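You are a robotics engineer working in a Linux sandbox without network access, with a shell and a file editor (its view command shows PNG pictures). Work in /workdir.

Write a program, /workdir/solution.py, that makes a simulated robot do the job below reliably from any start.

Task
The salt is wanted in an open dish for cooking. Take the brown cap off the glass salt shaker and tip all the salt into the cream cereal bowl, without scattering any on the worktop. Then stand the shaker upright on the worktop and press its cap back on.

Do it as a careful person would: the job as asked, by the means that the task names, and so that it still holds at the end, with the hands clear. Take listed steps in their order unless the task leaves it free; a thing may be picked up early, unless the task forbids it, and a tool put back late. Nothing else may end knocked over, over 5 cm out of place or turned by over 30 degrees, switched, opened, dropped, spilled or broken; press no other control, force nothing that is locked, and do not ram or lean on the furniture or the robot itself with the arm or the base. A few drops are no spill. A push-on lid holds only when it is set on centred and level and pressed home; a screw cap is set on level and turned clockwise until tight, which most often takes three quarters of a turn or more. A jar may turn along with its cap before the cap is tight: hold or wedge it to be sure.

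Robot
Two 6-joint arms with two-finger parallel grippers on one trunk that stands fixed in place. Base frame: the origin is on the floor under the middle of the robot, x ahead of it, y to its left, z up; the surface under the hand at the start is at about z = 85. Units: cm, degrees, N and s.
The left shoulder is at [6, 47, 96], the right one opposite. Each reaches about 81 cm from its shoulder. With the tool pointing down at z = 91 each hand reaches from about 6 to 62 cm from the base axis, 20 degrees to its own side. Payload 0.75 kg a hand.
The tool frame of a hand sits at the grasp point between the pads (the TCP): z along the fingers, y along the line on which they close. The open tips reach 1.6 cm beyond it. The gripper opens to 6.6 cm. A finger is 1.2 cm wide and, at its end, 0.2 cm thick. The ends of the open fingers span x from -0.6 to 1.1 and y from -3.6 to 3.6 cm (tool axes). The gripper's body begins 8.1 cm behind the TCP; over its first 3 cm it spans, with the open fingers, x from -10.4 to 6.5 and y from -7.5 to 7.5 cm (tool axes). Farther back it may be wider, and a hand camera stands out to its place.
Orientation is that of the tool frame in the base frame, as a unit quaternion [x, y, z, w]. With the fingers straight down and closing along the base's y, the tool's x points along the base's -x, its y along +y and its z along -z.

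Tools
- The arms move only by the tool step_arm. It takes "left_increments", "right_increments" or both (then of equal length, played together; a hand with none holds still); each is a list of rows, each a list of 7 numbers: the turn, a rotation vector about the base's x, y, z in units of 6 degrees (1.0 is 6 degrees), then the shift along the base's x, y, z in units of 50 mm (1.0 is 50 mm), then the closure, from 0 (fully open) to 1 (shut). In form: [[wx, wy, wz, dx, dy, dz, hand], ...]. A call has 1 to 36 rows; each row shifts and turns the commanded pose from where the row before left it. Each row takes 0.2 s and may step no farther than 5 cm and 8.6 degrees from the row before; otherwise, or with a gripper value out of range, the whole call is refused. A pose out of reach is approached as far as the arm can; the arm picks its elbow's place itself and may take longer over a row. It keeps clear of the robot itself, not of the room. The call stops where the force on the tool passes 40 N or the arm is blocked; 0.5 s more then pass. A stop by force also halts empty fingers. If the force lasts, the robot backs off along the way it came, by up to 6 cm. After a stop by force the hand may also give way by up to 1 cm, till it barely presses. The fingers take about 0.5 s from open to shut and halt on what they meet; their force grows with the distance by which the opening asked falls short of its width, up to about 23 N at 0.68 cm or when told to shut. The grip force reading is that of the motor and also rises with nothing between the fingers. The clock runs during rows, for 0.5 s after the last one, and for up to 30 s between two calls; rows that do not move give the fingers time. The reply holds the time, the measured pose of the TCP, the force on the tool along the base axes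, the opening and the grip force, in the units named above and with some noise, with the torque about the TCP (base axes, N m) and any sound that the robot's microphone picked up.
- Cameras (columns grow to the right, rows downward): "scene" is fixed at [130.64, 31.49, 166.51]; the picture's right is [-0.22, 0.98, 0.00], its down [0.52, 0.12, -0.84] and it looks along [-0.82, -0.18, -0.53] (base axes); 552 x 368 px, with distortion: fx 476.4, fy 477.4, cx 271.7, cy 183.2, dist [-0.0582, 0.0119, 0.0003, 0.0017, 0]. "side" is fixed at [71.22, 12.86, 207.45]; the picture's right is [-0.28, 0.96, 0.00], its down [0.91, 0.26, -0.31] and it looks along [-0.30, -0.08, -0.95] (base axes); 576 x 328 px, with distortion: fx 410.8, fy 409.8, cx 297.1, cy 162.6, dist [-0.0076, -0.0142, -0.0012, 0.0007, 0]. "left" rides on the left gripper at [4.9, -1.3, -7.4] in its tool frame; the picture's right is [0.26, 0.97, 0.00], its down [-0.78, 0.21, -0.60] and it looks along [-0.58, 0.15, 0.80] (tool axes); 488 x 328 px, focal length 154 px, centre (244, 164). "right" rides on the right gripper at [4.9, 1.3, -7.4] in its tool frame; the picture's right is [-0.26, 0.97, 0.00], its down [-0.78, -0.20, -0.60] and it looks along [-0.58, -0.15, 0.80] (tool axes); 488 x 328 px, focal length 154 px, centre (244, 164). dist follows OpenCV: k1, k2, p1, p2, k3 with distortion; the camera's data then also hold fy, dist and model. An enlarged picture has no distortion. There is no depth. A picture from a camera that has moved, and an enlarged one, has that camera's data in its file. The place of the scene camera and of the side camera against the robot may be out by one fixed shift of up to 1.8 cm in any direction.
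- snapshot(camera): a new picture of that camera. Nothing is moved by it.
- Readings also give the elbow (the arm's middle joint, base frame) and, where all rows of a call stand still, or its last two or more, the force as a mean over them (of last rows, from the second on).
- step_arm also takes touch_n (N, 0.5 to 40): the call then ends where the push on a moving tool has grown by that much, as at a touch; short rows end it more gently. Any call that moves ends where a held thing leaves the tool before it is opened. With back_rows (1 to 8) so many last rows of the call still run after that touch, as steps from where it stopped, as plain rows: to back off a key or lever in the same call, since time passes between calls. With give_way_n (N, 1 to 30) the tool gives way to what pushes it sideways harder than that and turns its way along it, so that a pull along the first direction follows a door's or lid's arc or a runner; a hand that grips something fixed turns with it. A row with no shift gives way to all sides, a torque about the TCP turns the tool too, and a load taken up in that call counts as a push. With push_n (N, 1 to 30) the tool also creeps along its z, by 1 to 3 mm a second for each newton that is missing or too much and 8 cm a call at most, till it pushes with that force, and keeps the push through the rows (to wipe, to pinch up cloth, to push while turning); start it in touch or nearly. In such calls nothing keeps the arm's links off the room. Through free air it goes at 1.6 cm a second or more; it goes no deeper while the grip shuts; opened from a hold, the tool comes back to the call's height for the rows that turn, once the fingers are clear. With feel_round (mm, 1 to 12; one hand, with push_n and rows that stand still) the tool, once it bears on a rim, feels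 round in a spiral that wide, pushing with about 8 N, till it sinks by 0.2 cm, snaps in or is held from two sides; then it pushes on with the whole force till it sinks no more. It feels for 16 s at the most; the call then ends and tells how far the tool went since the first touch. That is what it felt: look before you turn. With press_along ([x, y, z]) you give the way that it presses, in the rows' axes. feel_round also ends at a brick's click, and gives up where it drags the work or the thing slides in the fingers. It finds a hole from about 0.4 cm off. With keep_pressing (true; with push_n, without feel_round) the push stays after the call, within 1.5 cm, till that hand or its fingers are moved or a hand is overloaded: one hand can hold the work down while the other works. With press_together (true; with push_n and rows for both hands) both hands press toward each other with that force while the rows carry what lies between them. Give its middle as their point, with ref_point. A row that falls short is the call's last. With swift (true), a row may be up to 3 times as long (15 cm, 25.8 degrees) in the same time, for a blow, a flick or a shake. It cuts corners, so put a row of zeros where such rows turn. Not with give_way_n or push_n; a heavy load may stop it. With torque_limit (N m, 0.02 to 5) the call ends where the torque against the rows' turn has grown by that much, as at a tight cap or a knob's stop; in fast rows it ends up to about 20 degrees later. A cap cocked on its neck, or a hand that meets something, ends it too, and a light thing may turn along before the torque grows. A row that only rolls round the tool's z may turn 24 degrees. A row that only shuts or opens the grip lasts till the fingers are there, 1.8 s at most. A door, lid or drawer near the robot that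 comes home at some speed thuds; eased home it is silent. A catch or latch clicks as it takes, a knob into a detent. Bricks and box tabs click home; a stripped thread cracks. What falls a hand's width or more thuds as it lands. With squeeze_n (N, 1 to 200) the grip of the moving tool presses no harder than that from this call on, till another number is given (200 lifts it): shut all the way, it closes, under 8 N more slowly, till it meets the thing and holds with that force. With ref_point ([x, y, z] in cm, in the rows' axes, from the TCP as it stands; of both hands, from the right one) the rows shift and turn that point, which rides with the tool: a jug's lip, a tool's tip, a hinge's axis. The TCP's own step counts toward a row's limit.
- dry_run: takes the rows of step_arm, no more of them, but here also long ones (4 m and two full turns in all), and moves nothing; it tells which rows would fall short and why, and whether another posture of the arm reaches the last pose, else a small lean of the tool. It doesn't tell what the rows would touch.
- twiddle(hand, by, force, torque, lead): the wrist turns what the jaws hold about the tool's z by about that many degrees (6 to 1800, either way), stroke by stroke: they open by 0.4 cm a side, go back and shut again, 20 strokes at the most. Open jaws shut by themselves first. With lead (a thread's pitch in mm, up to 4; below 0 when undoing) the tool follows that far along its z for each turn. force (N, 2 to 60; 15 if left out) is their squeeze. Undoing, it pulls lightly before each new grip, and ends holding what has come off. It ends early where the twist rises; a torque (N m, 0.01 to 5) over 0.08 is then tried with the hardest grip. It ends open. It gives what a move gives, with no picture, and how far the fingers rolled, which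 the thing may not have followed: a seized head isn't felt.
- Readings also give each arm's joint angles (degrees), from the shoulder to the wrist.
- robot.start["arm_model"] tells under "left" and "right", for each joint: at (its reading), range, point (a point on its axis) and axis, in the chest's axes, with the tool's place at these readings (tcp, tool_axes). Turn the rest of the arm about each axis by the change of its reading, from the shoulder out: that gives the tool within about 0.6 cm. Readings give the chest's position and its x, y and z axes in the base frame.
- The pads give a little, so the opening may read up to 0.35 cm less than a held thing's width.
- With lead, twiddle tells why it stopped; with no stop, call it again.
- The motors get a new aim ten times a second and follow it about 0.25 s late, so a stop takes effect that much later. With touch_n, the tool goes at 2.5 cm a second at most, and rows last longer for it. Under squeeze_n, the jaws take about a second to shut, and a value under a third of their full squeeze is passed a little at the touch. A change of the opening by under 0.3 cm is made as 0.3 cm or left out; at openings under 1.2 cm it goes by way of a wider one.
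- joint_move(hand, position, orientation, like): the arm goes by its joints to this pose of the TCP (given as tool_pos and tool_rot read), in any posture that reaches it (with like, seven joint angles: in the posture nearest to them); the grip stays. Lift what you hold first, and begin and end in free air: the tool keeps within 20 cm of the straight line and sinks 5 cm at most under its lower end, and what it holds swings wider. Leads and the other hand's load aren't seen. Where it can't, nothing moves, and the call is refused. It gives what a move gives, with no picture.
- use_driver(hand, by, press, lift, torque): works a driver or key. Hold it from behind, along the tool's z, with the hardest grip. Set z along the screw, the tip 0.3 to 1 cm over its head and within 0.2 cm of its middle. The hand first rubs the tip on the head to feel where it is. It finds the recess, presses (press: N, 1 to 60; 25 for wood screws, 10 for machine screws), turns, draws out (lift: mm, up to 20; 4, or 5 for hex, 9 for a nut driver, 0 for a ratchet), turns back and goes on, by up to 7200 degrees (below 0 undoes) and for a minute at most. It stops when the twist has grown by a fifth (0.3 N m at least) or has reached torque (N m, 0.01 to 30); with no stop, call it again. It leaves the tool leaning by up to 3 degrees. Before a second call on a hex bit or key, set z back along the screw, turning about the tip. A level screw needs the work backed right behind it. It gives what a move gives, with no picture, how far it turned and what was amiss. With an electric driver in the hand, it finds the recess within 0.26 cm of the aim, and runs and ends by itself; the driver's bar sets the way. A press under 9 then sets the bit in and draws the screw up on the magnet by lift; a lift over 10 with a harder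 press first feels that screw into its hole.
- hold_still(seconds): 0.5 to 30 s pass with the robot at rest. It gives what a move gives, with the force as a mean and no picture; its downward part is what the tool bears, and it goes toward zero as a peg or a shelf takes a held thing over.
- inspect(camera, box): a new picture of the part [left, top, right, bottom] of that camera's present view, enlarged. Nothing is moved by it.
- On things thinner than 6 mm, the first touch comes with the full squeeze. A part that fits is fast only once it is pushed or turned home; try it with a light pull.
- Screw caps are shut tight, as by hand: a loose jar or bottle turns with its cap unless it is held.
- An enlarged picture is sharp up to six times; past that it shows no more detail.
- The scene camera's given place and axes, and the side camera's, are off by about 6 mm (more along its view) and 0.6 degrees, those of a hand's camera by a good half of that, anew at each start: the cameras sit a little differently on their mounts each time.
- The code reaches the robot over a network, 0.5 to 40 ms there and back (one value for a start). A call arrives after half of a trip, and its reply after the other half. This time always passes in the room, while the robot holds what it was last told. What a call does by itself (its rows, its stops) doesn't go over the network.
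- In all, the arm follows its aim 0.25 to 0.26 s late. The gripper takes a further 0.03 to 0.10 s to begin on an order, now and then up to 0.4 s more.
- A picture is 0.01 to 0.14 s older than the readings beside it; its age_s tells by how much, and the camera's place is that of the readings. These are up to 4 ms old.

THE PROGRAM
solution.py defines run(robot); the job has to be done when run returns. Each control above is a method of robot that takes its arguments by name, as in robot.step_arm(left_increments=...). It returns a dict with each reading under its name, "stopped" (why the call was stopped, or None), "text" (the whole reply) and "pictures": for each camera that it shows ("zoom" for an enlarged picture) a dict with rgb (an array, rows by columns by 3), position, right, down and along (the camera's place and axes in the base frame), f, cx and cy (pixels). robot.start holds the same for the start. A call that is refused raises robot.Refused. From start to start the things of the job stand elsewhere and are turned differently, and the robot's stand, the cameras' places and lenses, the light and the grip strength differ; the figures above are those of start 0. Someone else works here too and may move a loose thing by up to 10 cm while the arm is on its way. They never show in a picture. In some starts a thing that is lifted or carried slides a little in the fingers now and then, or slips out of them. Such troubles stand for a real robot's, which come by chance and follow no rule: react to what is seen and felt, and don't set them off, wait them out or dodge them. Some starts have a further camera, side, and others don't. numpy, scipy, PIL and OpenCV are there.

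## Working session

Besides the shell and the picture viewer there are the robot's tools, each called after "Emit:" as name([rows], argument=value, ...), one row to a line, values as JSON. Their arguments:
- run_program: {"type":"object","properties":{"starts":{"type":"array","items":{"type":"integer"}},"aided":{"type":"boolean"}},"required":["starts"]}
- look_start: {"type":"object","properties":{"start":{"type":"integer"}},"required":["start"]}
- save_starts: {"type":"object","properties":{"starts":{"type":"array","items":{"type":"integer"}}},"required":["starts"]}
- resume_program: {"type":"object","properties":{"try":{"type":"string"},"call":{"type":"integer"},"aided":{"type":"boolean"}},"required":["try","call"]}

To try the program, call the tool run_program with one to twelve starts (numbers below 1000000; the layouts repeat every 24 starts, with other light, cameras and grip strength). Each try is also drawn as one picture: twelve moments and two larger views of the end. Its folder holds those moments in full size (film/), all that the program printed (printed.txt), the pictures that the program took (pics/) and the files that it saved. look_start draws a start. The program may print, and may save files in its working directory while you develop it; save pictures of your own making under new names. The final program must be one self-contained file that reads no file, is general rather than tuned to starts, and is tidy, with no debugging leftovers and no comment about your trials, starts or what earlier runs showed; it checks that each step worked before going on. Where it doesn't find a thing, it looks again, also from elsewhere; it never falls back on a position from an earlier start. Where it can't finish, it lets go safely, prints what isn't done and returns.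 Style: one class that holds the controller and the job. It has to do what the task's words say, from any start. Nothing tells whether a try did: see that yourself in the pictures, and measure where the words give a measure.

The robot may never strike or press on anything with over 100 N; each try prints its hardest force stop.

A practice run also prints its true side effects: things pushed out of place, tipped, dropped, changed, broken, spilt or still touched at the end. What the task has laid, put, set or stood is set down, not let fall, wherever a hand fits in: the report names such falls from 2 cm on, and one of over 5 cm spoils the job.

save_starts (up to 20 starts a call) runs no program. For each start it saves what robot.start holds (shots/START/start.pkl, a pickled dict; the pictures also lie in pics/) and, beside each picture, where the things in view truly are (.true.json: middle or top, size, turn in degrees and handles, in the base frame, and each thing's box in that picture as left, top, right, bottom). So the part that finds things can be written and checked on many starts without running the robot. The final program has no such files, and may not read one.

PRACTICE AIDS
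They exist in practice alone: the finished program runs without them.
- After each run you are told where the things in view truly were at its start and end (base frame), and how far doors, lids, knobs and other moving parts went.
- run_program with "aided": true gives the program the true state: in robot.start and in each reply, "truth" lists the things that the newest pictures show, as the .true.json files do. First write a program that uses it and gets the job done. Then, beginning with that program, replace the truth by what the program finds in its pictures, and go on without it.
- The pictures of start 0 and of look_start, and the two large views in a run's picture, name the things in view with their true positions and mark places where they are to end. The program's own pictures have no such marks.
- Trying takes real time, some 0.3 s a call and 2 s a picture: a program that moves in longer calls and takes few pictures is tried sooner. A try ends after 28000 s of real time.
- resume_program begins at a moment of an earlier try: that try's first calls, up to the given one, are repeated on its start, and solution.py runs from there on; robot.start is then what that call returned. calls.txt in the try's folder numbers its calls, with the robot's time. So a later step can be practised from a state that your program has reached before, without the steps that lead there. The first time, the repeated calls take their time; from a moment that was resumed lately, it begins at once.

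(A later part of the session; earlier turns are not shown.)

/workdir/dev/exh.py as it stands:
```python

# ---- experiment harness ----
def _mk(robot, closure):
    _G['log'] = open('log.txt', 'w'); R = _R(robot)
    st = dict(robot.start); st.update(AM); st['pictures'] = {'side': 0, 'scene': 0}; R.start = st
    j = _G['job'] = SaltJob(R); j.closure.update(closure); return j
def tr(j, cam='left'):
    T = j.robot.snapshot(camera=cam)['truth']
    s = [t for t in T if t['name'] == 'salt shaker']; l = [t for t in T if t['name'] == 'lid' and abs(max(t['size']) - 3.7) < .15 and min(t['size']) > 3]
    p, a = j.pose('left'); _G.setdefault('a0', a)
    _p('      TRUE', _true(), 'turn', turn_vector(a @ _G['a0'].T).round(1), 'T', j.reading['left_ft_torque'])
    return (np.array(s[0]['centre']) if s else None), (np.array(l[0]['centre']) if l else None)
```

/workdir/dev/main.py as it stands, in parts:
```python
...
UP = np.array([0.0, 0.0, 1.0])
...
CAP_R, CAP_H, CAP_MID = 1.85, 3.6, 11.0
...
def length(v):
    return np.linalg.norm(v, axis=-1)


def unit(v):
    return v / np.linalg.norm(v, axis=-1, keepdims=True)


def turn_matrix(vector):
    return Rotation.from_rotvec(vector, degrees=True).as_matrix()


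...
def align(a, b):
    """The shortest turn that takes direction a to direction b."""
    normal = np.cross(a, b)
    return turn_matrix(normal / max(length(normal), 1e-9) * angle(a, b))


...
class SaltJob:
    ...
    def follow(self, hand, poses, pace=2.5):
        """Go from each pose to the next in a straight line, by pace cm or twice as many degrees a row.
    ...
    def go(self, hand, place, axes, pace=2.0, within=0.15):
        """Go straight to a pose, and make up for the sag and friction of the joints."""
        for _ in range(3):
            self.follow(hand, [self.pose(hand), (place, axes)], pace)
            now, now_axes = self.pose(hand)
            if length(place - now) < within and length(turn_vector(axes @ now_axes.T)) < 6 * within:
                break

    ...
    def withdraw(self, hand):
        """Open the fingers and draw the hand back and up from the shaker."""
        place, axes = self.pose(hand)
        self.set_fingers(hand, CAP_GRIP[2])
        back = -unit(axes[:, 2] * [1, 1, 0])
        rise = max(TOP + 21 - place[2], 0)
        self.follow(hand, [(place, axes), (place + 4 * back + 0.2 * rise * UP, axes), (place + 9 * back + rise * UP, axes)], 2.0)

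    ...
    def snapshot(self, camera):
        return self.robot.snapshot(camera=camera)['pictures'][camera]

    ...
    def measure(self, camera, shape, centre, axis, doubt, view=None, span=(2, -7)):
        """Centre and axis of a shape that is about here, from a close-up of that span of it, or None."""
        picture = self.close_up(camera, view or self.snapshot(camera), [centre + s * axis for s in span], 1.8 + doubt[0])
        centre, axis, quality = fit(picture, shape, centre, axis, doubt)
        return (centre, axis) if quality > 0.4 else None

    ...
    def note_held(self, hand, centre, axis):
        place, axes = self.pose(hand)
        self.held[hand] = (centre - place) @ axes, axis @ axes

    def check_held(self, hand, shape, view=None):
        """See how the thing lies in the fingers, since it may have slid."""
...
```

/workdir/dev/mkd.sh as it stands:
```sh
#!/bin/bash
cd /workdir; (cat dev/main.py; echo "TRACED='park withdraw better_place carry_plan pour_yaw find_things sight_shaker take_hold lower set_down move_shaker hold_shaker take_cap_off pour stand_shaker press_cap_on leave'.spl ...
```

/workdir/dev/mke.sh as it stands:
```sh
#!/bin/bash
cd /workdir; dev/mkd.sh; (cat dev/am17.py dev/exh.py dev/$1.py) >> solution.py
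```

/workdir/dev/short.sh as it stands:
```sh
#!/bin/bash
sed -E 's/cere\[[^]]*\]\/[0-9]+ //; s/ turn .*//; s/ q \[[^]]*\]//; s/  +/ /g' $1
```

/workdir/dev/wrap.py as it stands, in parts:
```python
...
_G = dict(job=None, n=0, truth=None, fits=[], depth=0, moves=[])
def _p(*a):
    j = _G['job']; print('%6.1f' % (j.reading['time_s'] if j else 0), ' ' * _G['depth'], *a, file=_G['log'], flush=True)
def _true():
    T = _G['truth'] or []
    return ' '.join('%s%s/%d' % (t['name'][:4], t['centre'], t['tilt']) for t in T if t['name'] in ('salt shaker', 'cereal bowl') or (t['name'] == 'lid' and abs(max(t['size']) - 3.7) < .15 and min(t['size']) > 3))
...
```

Emit:
resume_program(try="013_start0", call=172)

```text
start 0: the program ran to its end; ended at 184 s after 41 calls; force stops 0; side effects: salt shaker/cap is still touched; picture: runs/023_start0/film.png
truly, at the start (base frame, cm): salt shaker middle [50.5, -4.8, 90.2], turned 1.0 degrees; cereal bowl middle [42.5, -18.7, 88.4], turned -103.0 degrees; middle worktop top [60.0, -11.0, 85.0], turned -90.0 degrees; lid middle [50.5, -4.8, 96.0], turned 1.0 degrees; right ring button middle [39.0, 44.0, 85.7], slid to -0.0 (shut 0.0, open 0.2); right minus key middle [39.0, 39.8, 85.7], slid to -0.0 (shut 0.0, open 0.2); right plus key middle [39.0, 35.6, 85.7], slid to -0.0 (shut 0.0, open 0.2); left plus key middle [39.0, 67.6, 85.7], slid to -0.0 (shut 0.0, open 0.2); left minus key middle [39.0, 71.8, 85.7], slid to -0.0 (shut 0.0, open 0.2); left ring button middle [39.0, 76.0, 85.7], slid to -0.0 (shut 0.0, open 0.2); lid middle [39.5, 88.4, 106.8], turned -18.0 degrees
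truly, at the end (base frame, cm): salt shaker middle [42.6, 2.0, 90.2], turned -3.0 degrees; cereal bowl middle [42.5, -18.7, 88.4], turned -103.0 degrees; middle worktop top [60.0, -11.0, 85.0], turned -90.0 degrees; lid middle [43.3, 2.0, 102.7], turned -3.0 degrees; right plus key middle [39.0, 35.6, 85.7], slid to -0.0 (shut 0.0, open 0.2); right minus key middle [39.0, 39.8, 85.7], slid to -0.0 (shut 0.0, open 0.2); right ring button middle [39.0, 44.0, 85.7], slid to -0.0 (shut 0.0, open 0.2)
truly, parts that move: right ring button slides from 0 (shut) to 2 (open) mm: -0 at the start, -0 to -0 on the way, -0 at the end; right minus key slides from 0 (shut) to 2 (open) mm: -0 at the start, -0 to -0 on the way, -0 at the end; right plus key slides from 0 (shut) to 2 (open) mm: -0 at the start, -0 to -0 on the way, -0 at the end; left plus key slides from 0 (shut) to 2 (open) mm: -0 at the start, -0 to -0 on the way, -0 at the end; left minus key slides from 0 (shut) to 2 (open) mm: -0 at the start, -0 to -0 on the way, -0 at the end; left ring button slides from 0 (shut) to 2 (open) mm: -0 at the start, -0 to -0 on the way, -0 at the end
```

```bash
cd /workdir && grep -E "RES|Err" runs/023_start0/log.txt | cut -c12-200
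```

```text
 want [0.62 0.21 0.05] cmd [0.92 1.86 0.41] got [ 0.53  0.03 -0.1 ] [ 0.5  0.1 -0.1] lead [0.15 0.83 0.15] err 0.35
 want [0.09 0.18 0.15] cmd [0.09 0.35 0.36] got [0.11 0.02 0.04] [0.1 0.  0. ] lead [0.15 1.   0.36] err 0.18
 want [-0.03  0.16  0.11] cmd [-0.23  0.16  0.11] got [0.03 0.04 0.3 ] [0.  0.1 0.2] lead [-0.12  1.    0.36] err 0.10
 want [-0.64  0.58 -1.2 ] cmd [-0.67  0.58 -1.92] got [-0.65  1.18 -1.95] [-0.6  1.1 -1.7] lead [-0.15  1.   -0.36] err 0.20
 want [ 0.01 -0.6   0.75] cmd [ 0.08 -2.6   1.47] got [-0.01 -0.02  0.19] [0. 0. 0.] lead [-0.06 -1.    0.36] err 0.27
 want [ 0.02 -0.58  0.55] cmd [ 0.21 -0.58  0.55] got [-0.02 -0.88  0.9 ] [ 0.  -0.9  0.8] lead [ 0.15 -1.    0.36] err 0.19
 want [ 0.17  0.67 -0.74] cmd [ 0.17  2.67 -1.46] got [ 0.14  0.31 -0.86] [ 0.1  0.4 -0.9] lead [ 0.15  1.   -0.36] err 0.38
 want [0.02 0.36 0.12] cmd [0.02 0.36 0.84] got [0.02 0.16 0.69] [0.  0.1 0.7] lead [0.15 1.   0.36] err 0.19
 want [ 0.    0.2  -0.57] cmd [ 0.    0.2  -1.29] got [-0.01  0.45 -0.77] [ 0.   0.5 -0.7] lead [ 0.15  1.   -0.36] err 0.16
 want [-0.07 -1.44  2.05] cmd [-0.37 -3.44  2.77] got [-0.13 -1.17  1.86] [-0.1 -1.1  1.8] lead [-0.15 -1.    0.36] err 0.20
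 want [ 0.05 -0.27  0.19] cmd [ 0.35 -0.27  0.19] got [ 0.06 -0.36  0.34] [ 0.  -0.4  0.3] lead [ 0.15 -1.    0.36] err 0.05
 want [-0.    0.1  -0.15] cmd [-0.03  0.86 -0.87] got [ 0.06 -0.05 -0.01] [0.1 0.  0. ] lead [ 0.05 -0.1  -0.36] err 0.09
 want [-0.47  0.79 -2.05] cmd [-0.68  1.89 -2.05] got [-0.37  0.54 -2.1 ] [-0.4  0.4 -1.9] lead [-0.15  1.   -0.36] err 0.40
 want [-0.1   0.25  0.05] cmd [-0.1   0.25  0.44] got [-0.07  0.14  0.11] [ 0.   0.2 -0.1] lead [-0.15  1.    0.09] err 0.11
 want [-0.03  0.11 -0.06] cmd [-0.03  0.11 -0.51] got [-0.09  0.25 -0.55] [-0.1  0.2 -0.4] lead [-0.15  1.   -0.36] err 0.11
 want [ 0.51 -0.97  2.38] cmd [ 0.81 -2.97  3.1 ] got [ 0.5  -0.47  2.05] [ 0.5 -0.5  2.1] lead [ 0.15 -1.    0.36] err 0.38
 want [ 0.01 -0.5   0.33] cmd [ 0.01 -0.5   0.33] got [-0.   -0.25  0.24] [ 0.  -0.2  0.1] lead [ 0.15 -1.    0.36] err 0.14
 want [ 0.02 -0.25  0.09] cmd [ 0.02 -0.25  0.09] got [ 0.05 -0.5   0.35] [ 0.  -0.6  0.6] lead [ 0.15 -1.    0.36] err 0.12
 want [-0.55  1.18 -1.76] cmd [-0.85  3.18 -2.48] got [-0.52  0.38 -1.34] [-0.5  0.5 -1.5] lead [-0.15  1.   -0.36] err 0.51
 want [-0.03  0.8  -0.42] cmd [-0.03  0.8  -0.42] got [-0.11  0.93 -0.46] [-0.1  0.8 -0.4] lead [-0.15  1.   -0.36] err 0.12
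 want [ 0.08 -0.12  0.05] cmd [ 0.38 -1.1   0.42] got [ 0.17 -0.03  0.08] [0.1 0.  0. ] lead [ 0.15 -0.07  0.04] err 0.15
 want [ 0.55 -0.28  0.67] cmd [ 0.55 -1.21  0.99] got [ 0.4  -0.03 -0.  ] [0.4 0.1 0. ] lead [ 0.15 -1.    0.36] err 0.16
 want [ 0.16 -0.24  0.67] cmd [ 0.16 -0.24  0.67] got [ 0.23 -0.    1.07] [0.2 0.  1. ] lead [ 0.15 -1.    0.36] err 0.40
 want [-0.07 -0.24 -0.4 ] cmd [-0.37 -0.24 -1.12] got [-0.03 -0.06 -0.44] [ 0.  -0.1 -0.4] lead [-0.15 -1.   -0.36] err 0.19
 want [-2.33  0.84 -2.31] cmd [-2.33  2.84 -2.31] got [-2.58  0.11 -1.8 ] [-2.6  0.1 -1.8] lead [-0.15  1.   -0.36] err 0.50
 want [ 0.25  0.72 -0.51] cmd [ 0.55  0.72 -0.51] got [ 0.35  0.85 -0.64] [ 0.4  0.9 -0.7] lead [ 0.15  1.   -0.36] err 0.11
 want [-0.1  -0.13  0.13] cmd [-0.4  -1.15  0.85] got [-0.08  0.1  -0.14] [-0.1  0.1 -0.1] lead [-0.15 -0.24  0.36] err 0.14
 want [ 2.04 -1.52  2.79] cmd [ 2.34 -2.27  2.79] got [ 1.91 -0.4   1.68] [ 1.9 -0.5  1.8] lead [ 0.15 -1.    0.36] err 0.54
 want [ 0.13 -1.12  1.11] cmd [ 0.13 -1.12  1.11] got [ 0.32 -1.43  1.51] [ 0.4 -1.4  1.5] lead [ 0.15 -1.    0.36] err 0.13
 want [-0.19  0.31 -0.4 ] cmd [-0.49  2.31 -1.12] got [-0.06 -0.13 -0.34] [-0.1 -0.1 -0.3] lead [-0.15  1.   -0.36] err 0.43
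 want [ 0.04 -3.27  5.94] cmd [ 0.34 -5.27  6.66] got [-0.   -2.57  5.49] [ 0.  -2.6  5.4] lead [ 0.15 -1.    0.36] err 0.40
 want [ 0.04 -0.7   0.45] cmd [ 0.04 -0.7   0.45] got [ 0.01 -0.66  0.51] [ 0.  -0.7  0.5] lead [ 0.15 -1.    0.36] err 0.09
 want [ 0.03 -0.04 -0.06] cmd [ 0.03 -0.04 -0.53] got [ 0.05 -0.33  0.15] [ 0.1 -0.3  0.1] lead [ 0.15 -1.   -0.32] err 0.12
 want [ 0.19  3.2  -4.64] cmd [ 0.19  5.2  -4.68] got [ 0.14  2.58 -4.03] [ 0.1  2.7 -4.1] lead [ 0.15  1.   -0.36] err 0.30
 want [ 0.05  0.61 -0.6 ] cmd [ 0.05  0.61 -0.6 ] got [ 0.02  0.88 -0.88] [ 0.   0.8 -0.7] lead [ 0.15  1.   -0.36] err 0.10
 want [ 0.03 -0.27  0.27] cmd [ 0.03 -2.27  0.99] got [ 0.04  0.05 -0.11] [0.1 0.  0. ] lead [ 0.15 -1.    0.36] err 0.15
```

```bash
cd /workdir && cat > dev/e9.py <<'E'
def wrist_pose(self, hand, point, goal, axes):
    place, now = self.pose(hand); tool = self.links[hand][2]
    wrist = place - tool * now[:, 2]
    way = unit(np.cross(UP, wrist - self.shoulder[hand]))
    lever = axes @ (point + tool * UP)
    for _ in range(3):
        wrist = wrist + way * (length(goal - wrist) - length(lever)) / (way @ unit(goal - wrist))
    axes = align(lever, goal - wrist) @ axes
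    return wrist + tool * axes[:, 2], axes
def run(robot):
    j = _mk(robot, dict(left=1, right=1 - 4.8 / 6.6)); h = 'left'
    try:
        j.withdraw('right')
        j.note_held(h, j.pose(h)[0] + [-0.25, -0.15, -0.45], UP)
        a0 = j.pose(h)[1]; f = unit(a0[:, 2] * [1, 1, 0])
        mouth, axis = np.array([42.5, 1.88, 95.66]), unit(np.array([-0.01, 0, 1]))
        j.go(h, j.pose(h)[0] + 1.5 * UP, a0)
        def aim(tilt, e, hh, err):
            c, own = j.held[h]
            axes = turn_matrix(tilt * v) @ align(a0 @ own, axis) @ a0
            return c - CAP_H / 2 * own, mouth + (e + err[0]) * u + err[1] * v + (hh + err[2]) * axis, axes
        def pose(*a):
            point, goal, axes = aim(*a); return goal - axes @ point, axes
        def miss(*a):
            point, goal, _ = aim(*a); p, ax = j.pose(h); return (p + ax @ point - goal) @ np.c_[u, v, UP]
        for n, err in enumerate(ERRS):
            u = turn_matrix((90 if n % 2 else -90) * UP) @ f; v = np.cross(UP, u)
            j.check_held(h, cap_shape)
            j.go(h, *pose(TILT, .3, 1.5, (0, 0, 0)), within=0.3)
            view = j.snapshot(h); j.check_held(h, cap_shape, view)
            mouth = j.measure(h, open_shape, mouth, axis, (0.5, 0.5, 1.5), view, (0.5, -2.5))[0]
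            _p('TRIAL', err); tr(j)
            j.go(h, *pose(TILT, .3, 0.8, err), within=0.3)
            for w in WAY:
                j.follow(h, [j.pose(h), wrist_pose(j, h, *aim(*w, err))], 1.0 if w[0] < TILT else 0.5)
                _p('   WAY', w, 'miss', miss(*w, err)); s, l = tr(j)
            _p('RESULT', err, l - s, _true())
            mouth = mouth - 0.6 * u
            j.go(h, j.pose(h)[0] + 2.5 * UP, j.pose(h)[1], 0.6, 0.4)
    except Exception: _p(_tb.format_exc())
    _pk.dump(_G['fits'], open('fits.pkl', 'wb'))
TILT = 24
WAY = [(24, .6, 0.35), (24, .6, 0.35), (24, -0.4, 0.25), (12, -0.55, -0.25), (2, -0.6, -0.7)]
ERRS = [(0, 0, 0), (0, 0, 0), (0, .3, 0), (0, -.3, 0), (.25, 0, 0), (-.25, 0, 0), (0, 0, .15), (0, 0, -.15), (-.2, .3, -.1), (.2, -.3, .1), (0, .5, 0), (0, -.5, 0)]
E
dev/mke.sh e9
```

```text
(no output)
```

Emit:
resume_program(try="013_start0", call=172, aided=true)

```text
start 0: the program ran to its end; ended at 304 s after 245 calls; force stops 0; side effects: salt shaker/cap is still touched; picture: runs/024_start0/film.png
truly, at the start (base frame, cm): salt shaker middle [50.5, -4.8, 90.2], turned 1.0 degrees; cereal bowl middle [42.5, -18.7, 88.4], turned -103.0 degrees; middle worktop top [60.0, -11.0, 85.0], turned -90.0 degrees; lid middle [50.5, -4.8, 96.0], turned 1.0 degrees; right ring button middle [39.0, 44.0, 85.7], slid to -0.0 (shut 0.0, open 0.2); right minus key middle [39.0, 39.8, 85.7], slid to -0.0 (shut 0.0, open 0.2); right plus key middle [39.0, 35.6, 85.7], slid to -0.0 (shut 0.0, open 0.2); left plus key middle [39.0, 67.6, 85.7], slid to -0.0 (shut 0.0, open 0.2); left minus key middle [39.0, 71.8, 85.7], slid to -0.0 (shut 0.0, open 0.2); left ring button middle [39.0, 76.0, 85.7], slid to -0.0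 (shut 0.0, open 0.2); lid middle [39.5, 88.4, 106.8], turned -18.0 degrees
truly, at the end (base frame, cm): salt shaker middle [41.7, -0.3, 90.2], turned 1.0 degrees; cereal bowl middle [42.5, -18.7, 88.4], turned -103.0 degrees; middle worktop top [60.0, -11.0, 85.0], turned -90.0 degrees; lid middle [42.5, -1.1, 99.5], turned -17.0 degrees; right plus key middle [39.0, 35.6, 85.7], slid to -0.0 (shut 0.0, open 0.2); right minus key middle [39.0, 39.8, 85.7], slid to -0.0 (shut 0.0, open 0.2)
truly, parts that move: right ring button slides from 0 (shut) to 2 (open) mm: -0 at the start, -0 to -0 on the way, -0 at the end; right minus key slides from 0 (shut) to 2 (open) mm: -0 at the start, -0 to -0 on the way, -0 at the end; right plus key slides from 0 (shut) to 2 (open) mm: -0 at the start, -0 to -0 on the way, -0 at the end; left plus key slides from 0 (shut) to 2 (open) mm: -0 at the start, -0 to -0 on the way, -0 at the end; left minus key slides from 0 (shut) to 2 (open) mm: -0 at the start, -0 to -0 on the way, -0 at the end; left ring button slides from 0 (shut) to 2 (open) mm: -0 at the start, -0 to -0 on the way, -0 at the end
```

```bash
cd /workdir && dev/short.sh runs/024_start0/log.txt | grep -v -E "FIT|step" | awk '/TRIAL/{n++} n==1||n==2||n==3' | cut -c1-150; dev/short.sh runs/024_start0/log.txt | grep -E "RESULT|Err|heard"
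```

```text
 162.8 TRIAL (0, 0, 0)
 162.8 TRUE salt[42.6, 2.0, 90.2]/0 lid[41.5, 2.2, 98.6]/24
 165.0 WAY (24, 0.6, 0.35) miss [ 0.11 0.01 -0.08]
 165.0 TRUE salt[42.6, 2.0, 90.2]/0 lid[41.2, 2.4, 97.3]/24
 165.7 WAY (24, 0.6, 0.35) miss [ 0.05 -0.05 -0.1 ]
 165.7 TRUE salt[42.6, 2.0, 90.2]/0 lid[41.3, 2.4, 97.3]/24
 167.1 WAY (24, -0.4, 0.25) miss [ 0.1 -0.04 -0.07]
 167.1 TRUE salt[43.0, 1.9, 90.2]/0 lid[42.1, 2.0, 97.2]/25
 168.6 WAY (12, -0.55, -0.25) miss [-0.07 0.04 -0.06]
 168.6 TRUE salt[43.2, 1.7, 90.2]/0 lid[42.6, 1.7, 96.8]/18
 170.1 WAY (2, -0.6, -0.7) miss [-0.12 0.07 0.03]
 170.1 TRUE salt[43.2, 1.7, 90.2]/0 lid[42.9, 1.6, 96.4]/12
 170.1 RESULT (0, 0, 0) [-0.3 -0.1 6.2] salt[43.2, 1.7, 90.2]/0 lid[42.9, 1.6, 96.4]/12
 175.1 TRIAL (0, 0, 0)
 175.1 TRUE salt[43.2, 1.8, 90.2]/0 lid[44.1, 1.5, 98.4]/24
 176.9 WAY (24, 0.6, 0.35) miss [-0.11 -0.07 0.02]
 176.9 TRUE salt[43.2, 1.8, 90.2]/0 lid[44.2, 1.2, 97.4]/24
 177.9 WAY (24, 0.6, 0.35) miss [ 0.1 -0.02 -0.12]
 177.9 TRUE salt[43.2, 1.8, 90.2]/0 lid[44.5, 1.2, 97.2]/24
 179.0 WAY (24, -0.4, 0.25) miss [ 0.1 -0.13 -0.11]
 179.0 TRUE salt[42.8, 1.8, 90.2]/0 lid[43.5, 1.4, 97.1]/25
 180.8 WAY (12, -0.55, -0.25) miss [-0.06 0.07 0.14]
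 180.8 TRUE salt[42.6, 1.9, 90.2]/0 lid[43.1, 1.7, 97.0]/17
 182.5 WAY (2, -0.6, -0.7) miss [-0.07 0.01 -0.1 ]
 182.5 TRUE salt[42.7, 1.9, 90.2]/0 lid[42.8, 1.7, 96.4]/10
 182.5 RESULT (0, 0, 0) [ 0.1 -0.2 6.2] salt[42.7, 1.9, 90.2]/0 lid[42.8, 1.7, 96.4]/10
 187.1 TRIAL (0, 0.3, 0)
 187.1 TRUE salt[42.7, 1.9, 90.2]/0 lid[41.4, 2.2, 98.7]/24
 188.9 WAY (24, 0.6, 0.35) miss [-0.15 0.05 0.07]
 188.9 TRUE salt[42.7, 1.9, 90.2]/0 lid[41.5, 1.8, 97.5]/24
 189.7 WAY (24, 0.6, 0.35) miss [-0.1 0.01 -0.03]
 189.7 TRUE salt[42.7, 1.9, 90.2]/0 lid[41.5, 1.9, 97.4]/24
 190.8 WAY (24, -0.4, 0.25) miss [ 0.25 0.01 -0.08]
 190.8 TRUE salt[43.0, 1.5, 90.2]/0 lid[42.1, 1.6, 97.2]/25
 192.7 WAY (12, -0.55, -0.25) miss [-0.02 -0. -0.04]
 192.7 TRUE salt[43.2, 1.3, 90.2]/0 lid[42.6, 1.4, 96.8]/17
 194.2 WAY (2, -0.6, -0.7) miss [-0.12 0.08 -0.02]
 194.2 TRUE salt[43.2, 1.2, 90.2]/0 lid[42.9, 1.2, 96.4]/11
 194.2 RESULT (0, 0.3, 0) [-0.3 0. 6.2] salt[43.2, 1.2, 90.2]/0 lid[42.9, 1.2, 96.4]/11
 170.1 RESULT (0, 0, 0) [-0.3 -0.1 6.2] salt[43.2, 1.7, 90.2]/0 lid[42.9, 1.6, 96.4]/12
 182.5 RESULT (0, 0, 0) [ 0.1 -0.2 6.2] salt[42.7, 1.9, 90.2]/0 lid[42.8, 1.7, 96.4]/10
 194.2 RESULT (0, 0.3, 0) [-0.3 0. 6.2] salt[43.2, 1.2, 90.2]/0 lid[42.9, 1.2, 96.4]/11
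 205.6 RESULT (0, -0.3, 0) [ 0.2 -0.1 6.2] salt[42.7, 1.1, 90.2]/0 lid[42.9, 1.0, 96.4]/11
 218.0 RESULT (0.25, 0, 0) [-0.2 0. 6.2] salt[43.0, 0.9, 90.2]/0 lid[42.8, 0.9, 96.4]/10
 229.6 RESULT (-0.25, 0, 0) [ 0.1 -0.1 6.2] salt[42.2, 1.1, 90.2]/0 lid[42.3, 1.0, 96.4]/9
 242.1 RESULT (0, 0, 0.15) [-0.2 0. 6.3] salt[42.6, 0.8, 90.2]/0 lid[42.4, 0.8, 96.5]/11
 253.4 RESULT (0, 0, -0.15) [ 0.1 -0.2 6.2] salt[42.1, 1.0, 90.2]/0 lid[42.2, 0.8, 96.4]/10
 266.4 RESULT (-0.2, 0.3, -0.1) [-0.2 0. 6.1] salt[42.6, 0.3, 90.2]/0 lid[42.4, 0.3, 96.3]/11
 277.8 RESULT (0.2, -0.3, 0.1) [ 0.2 -0.2 6.4] salt[42.3, 0.1, 90.2]/0 lid[42.5, -0.1, 96.6]/10
 289.7 RESULT (0, 0.5, 0) [-0.6 -0.1 6.7] salt[43.0, -0.7, 90.2]/0 lid[42.4, -0.8, 96.9]/12
 302.0 RESULT (0, -0.5, 0) [ 0.6 -0.8 6.8] salt[41.7, -0.3, 90.2]/0 lid[42.3, -1.1, 97.0]/8
```

```bash
cd /workdir && dev/short.sh runs/013_start17/log.txt | awk '/> take_hold right/{f=1} f' | grep -v SCAN | cut -c1-170 | sed -n 12,52p; ls runs/013_start17/pics | tr '\n' ' ' | sed 's/[0-9]*_[a-z]*.json//g'
```

```text
 20.3 #19 step r n=3 [46.95 7.23 93.2 ] F [-10. -14. 3.] w 6.59
 21.5 #20 step r n=1 [47.22 7.53 93.35] F [-10. -14. 5.] w 6.59
 22.2 #22 FIT4 capped_shape [49.31 9.48 96.81] [-0.7 0.1] d [-0.26 0.07 0.04] q 0.66 | salt[47.0, 10.3, 90.2]/0 lid[47.0, 10.3, 96.0]/0
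 22.2 #23 step r n=2 [48.96 9.3 92.83] F [-11. -13. 5.] w 6.59
 23.3 #25 FIT5 capped_shape [49.14 9.42 96.7 ] [-0.6 -0.2] d [-0.17 -0.06 -0.11] q 0.67 | salt[47.0, 10.3, 90.2]/0 lid[47.0, 10.3, 96.0]/0
 23.3 #26 step r n=5 [49.03 9.4 92.8 ] F [ -8. -12. 4.] w 3.23
 25.1 > take_cap_off
 25.1 > take_hold left -104.0 (11.8, 25.0, 5.5)
 25.1 > sight_shaker left -104.0
 25.1 #27 step l n=29 [ 49.17 18.61 103.73] F [-18. 6. -3.] w 6.59
 31.4 #28 step l n=1 [ 49.59 18.07 104.11] F [-19. 8. -4.] w 6.59
 32.1 #30 FIT6 capped_shape [46.94 11.03 94.97] [-2.6 -3.6] d [-0.58 -2.03 -1.03] q 0.61 | salt[47.0, 10.4, 90.2]/0 lid[47.0, 10.4, 96.1]/0
 32.1 = sight_shaker (array([46.94, 11.03, 94.97]), array([-0.05, -0.06, 1. ]))
 32.1 #31 step l n=5 [ 49.66 18.01 104.14] F [-13. 5. -0.] w 5.5
 34.1 #32 step l n=4 [48.23 16.24 99.57] F [3. 1. 5.] w 5.5
 35.4 #33 step l n=1 [48.03 16.08 99.13] F [2. 1. 6.] w 5.5
 36.1 #35 FIT7 capped_shape [46.58 10.52 94.83] [-3.4 -4.9] d [-0.36 -0.51 -0.14] q 0.64 | salt[47.1, 10.4, 90.2]/0 lid[47.1, 10.4, 96.1]/0
 36.1 #36 step l n=3 [47.16 13.37 96.22] F [-4. 3. 4.] w 5.5
 37.3 #38 FIT8 capped_shape [46.52 10.53 95.05] [-3.4 -2.5] d [-0.06 0.01 0.22] q 0.63 | salt[47.1, 10.4, 90.2]/0 lid[47.1, 10.4, 96.1]/0
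 37.3 #39 step l n=2 [47.06 11.36 96.1 ] F [1. 8. 8.] w 5.48
 38.3 #40 step l n=1 [47.06 11.16 96.18] F [-9. 13. 8.] w 5.46
 39.0 #41 step l n=1 [47.02 11.1 96.13] F [-2. 15. 10.] w 5.44
 39.8 #43 FIT9 capped_shape [46.8 10.52 95.06] [-3.4 -3.6] d [ 0.28 -0.01 0.01] q 0.70 | salt[47.2, 10.3, 90.2]/0 lid[47.2, 10.3, 96.0]/0
 39.8 #44 step l n=1 [47.05 11.06 96.1 ] F [-7. 19. 10.] w 5.44
 40.6 #45 step l n=1 [47.06 11.05 96.1 ] F [-5. 22. 12.] w 5.44
 41.3 #46 step l n=1 [47.11 11.01 96.13] F [-5. 24. 14.] w 5.46
 42.0 #48 FIT10 capped_shape [46.86 10.53 95.03] [-3.4 -3.9] d [ 0.07 0. -0.03] q 0.72 | salt[47.2, 10.3, 90.2]/0 lid[47.2, 10.3, 96.0]/0
 42.0 #49 step l n=1 [47.11 11. 96.13] F [-1. 24. 16.] w 5.44
 42.8 #50 step l n=1 [47.19 10.95 96.15] F [-6. 28. 17.] w 5.46
 43.5 #51 step l n=1 [47.23 10.92 96.15] F [11. 24. 22.] w 5.44
 44.3 #53 FIT11 capped_shape [46.98 10.47 95.04] [-3.5 -3.9] d [ 0.11 -0.06 0.01] q 0.72 | salt[47.3, 10.2, 90.2]/0 lid[47.3, 10.2, 96.0]/0
 44.3 #54 step l n=5 [46.63 9.96 95.6 ] F [10. 14. 15.] w 3.51
 46.1 #55 step l n=11 [45.54 9.41 96.26] F [ 10. 10. -10.] w 3.51 heard: pop
 48.8 #57 FIT12 cap_shape [45.52 9.96 95.93] [-4.2 -7. ] d [-0.34 0. 0.23] q 0.60 | salt[46.9, 10.8, 90.7]/18 lid[45.7, 9.6, 96.9]/4
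 48.8 #58 FIT13 open_shape [46.28 10.6 94.35] [-8.6 -6.5] d [-0.73 0.08 -0.09] q 0.41 | salt[46.9, 10.8, 90.7]/19 lid[45.7, 9.6, 96.9]/4
 48.8 #59 step l n=6 [46.35 17.3 97.61] F [18. -6. -4.] w 3.51
 50.7 #60 step l n=2 [47.47 19.14 97.3 ] F [-4. 1. -2.] w 3.51
 51.6 #61 step l n=1 [47.86 19.19 96.81] F [-17. 5. 0.] w 3.51
 52.3 > pour
 52.3 #63 step r n=7 [49.2 9.68 99.06] F [-1. -2. -0.] w 0.0 stopped in row 7 (right hand): the held thing left the tool; the commanded pose is now the measured one
 55.2 ! pour RuntimeError('stopped in row 7 (right hand): the held thing left the tool; the commanded pose is now the measured one')
 000_left.png  000_right.png  000_scene.png  000_side.png  001_side.png  002_zoom.png  003_scene.png  012_right.png  013_zoom.png  014_side.png  015_zoom.png  020_right.png  021_zoom.png  024_right.png  025_zoom.png  027_right.png  028_zoom.png  034_left.png  035_zoom.png  039_left.png  040_zoom.png  043_left.png  044_zoom.png  048_left.png  049_zoom.png  053_left.png  054_zoom.png  059_left.png  060_zoom.png  064_left.png  065_zoom.png  066_zoom.png  070_side.png 
```

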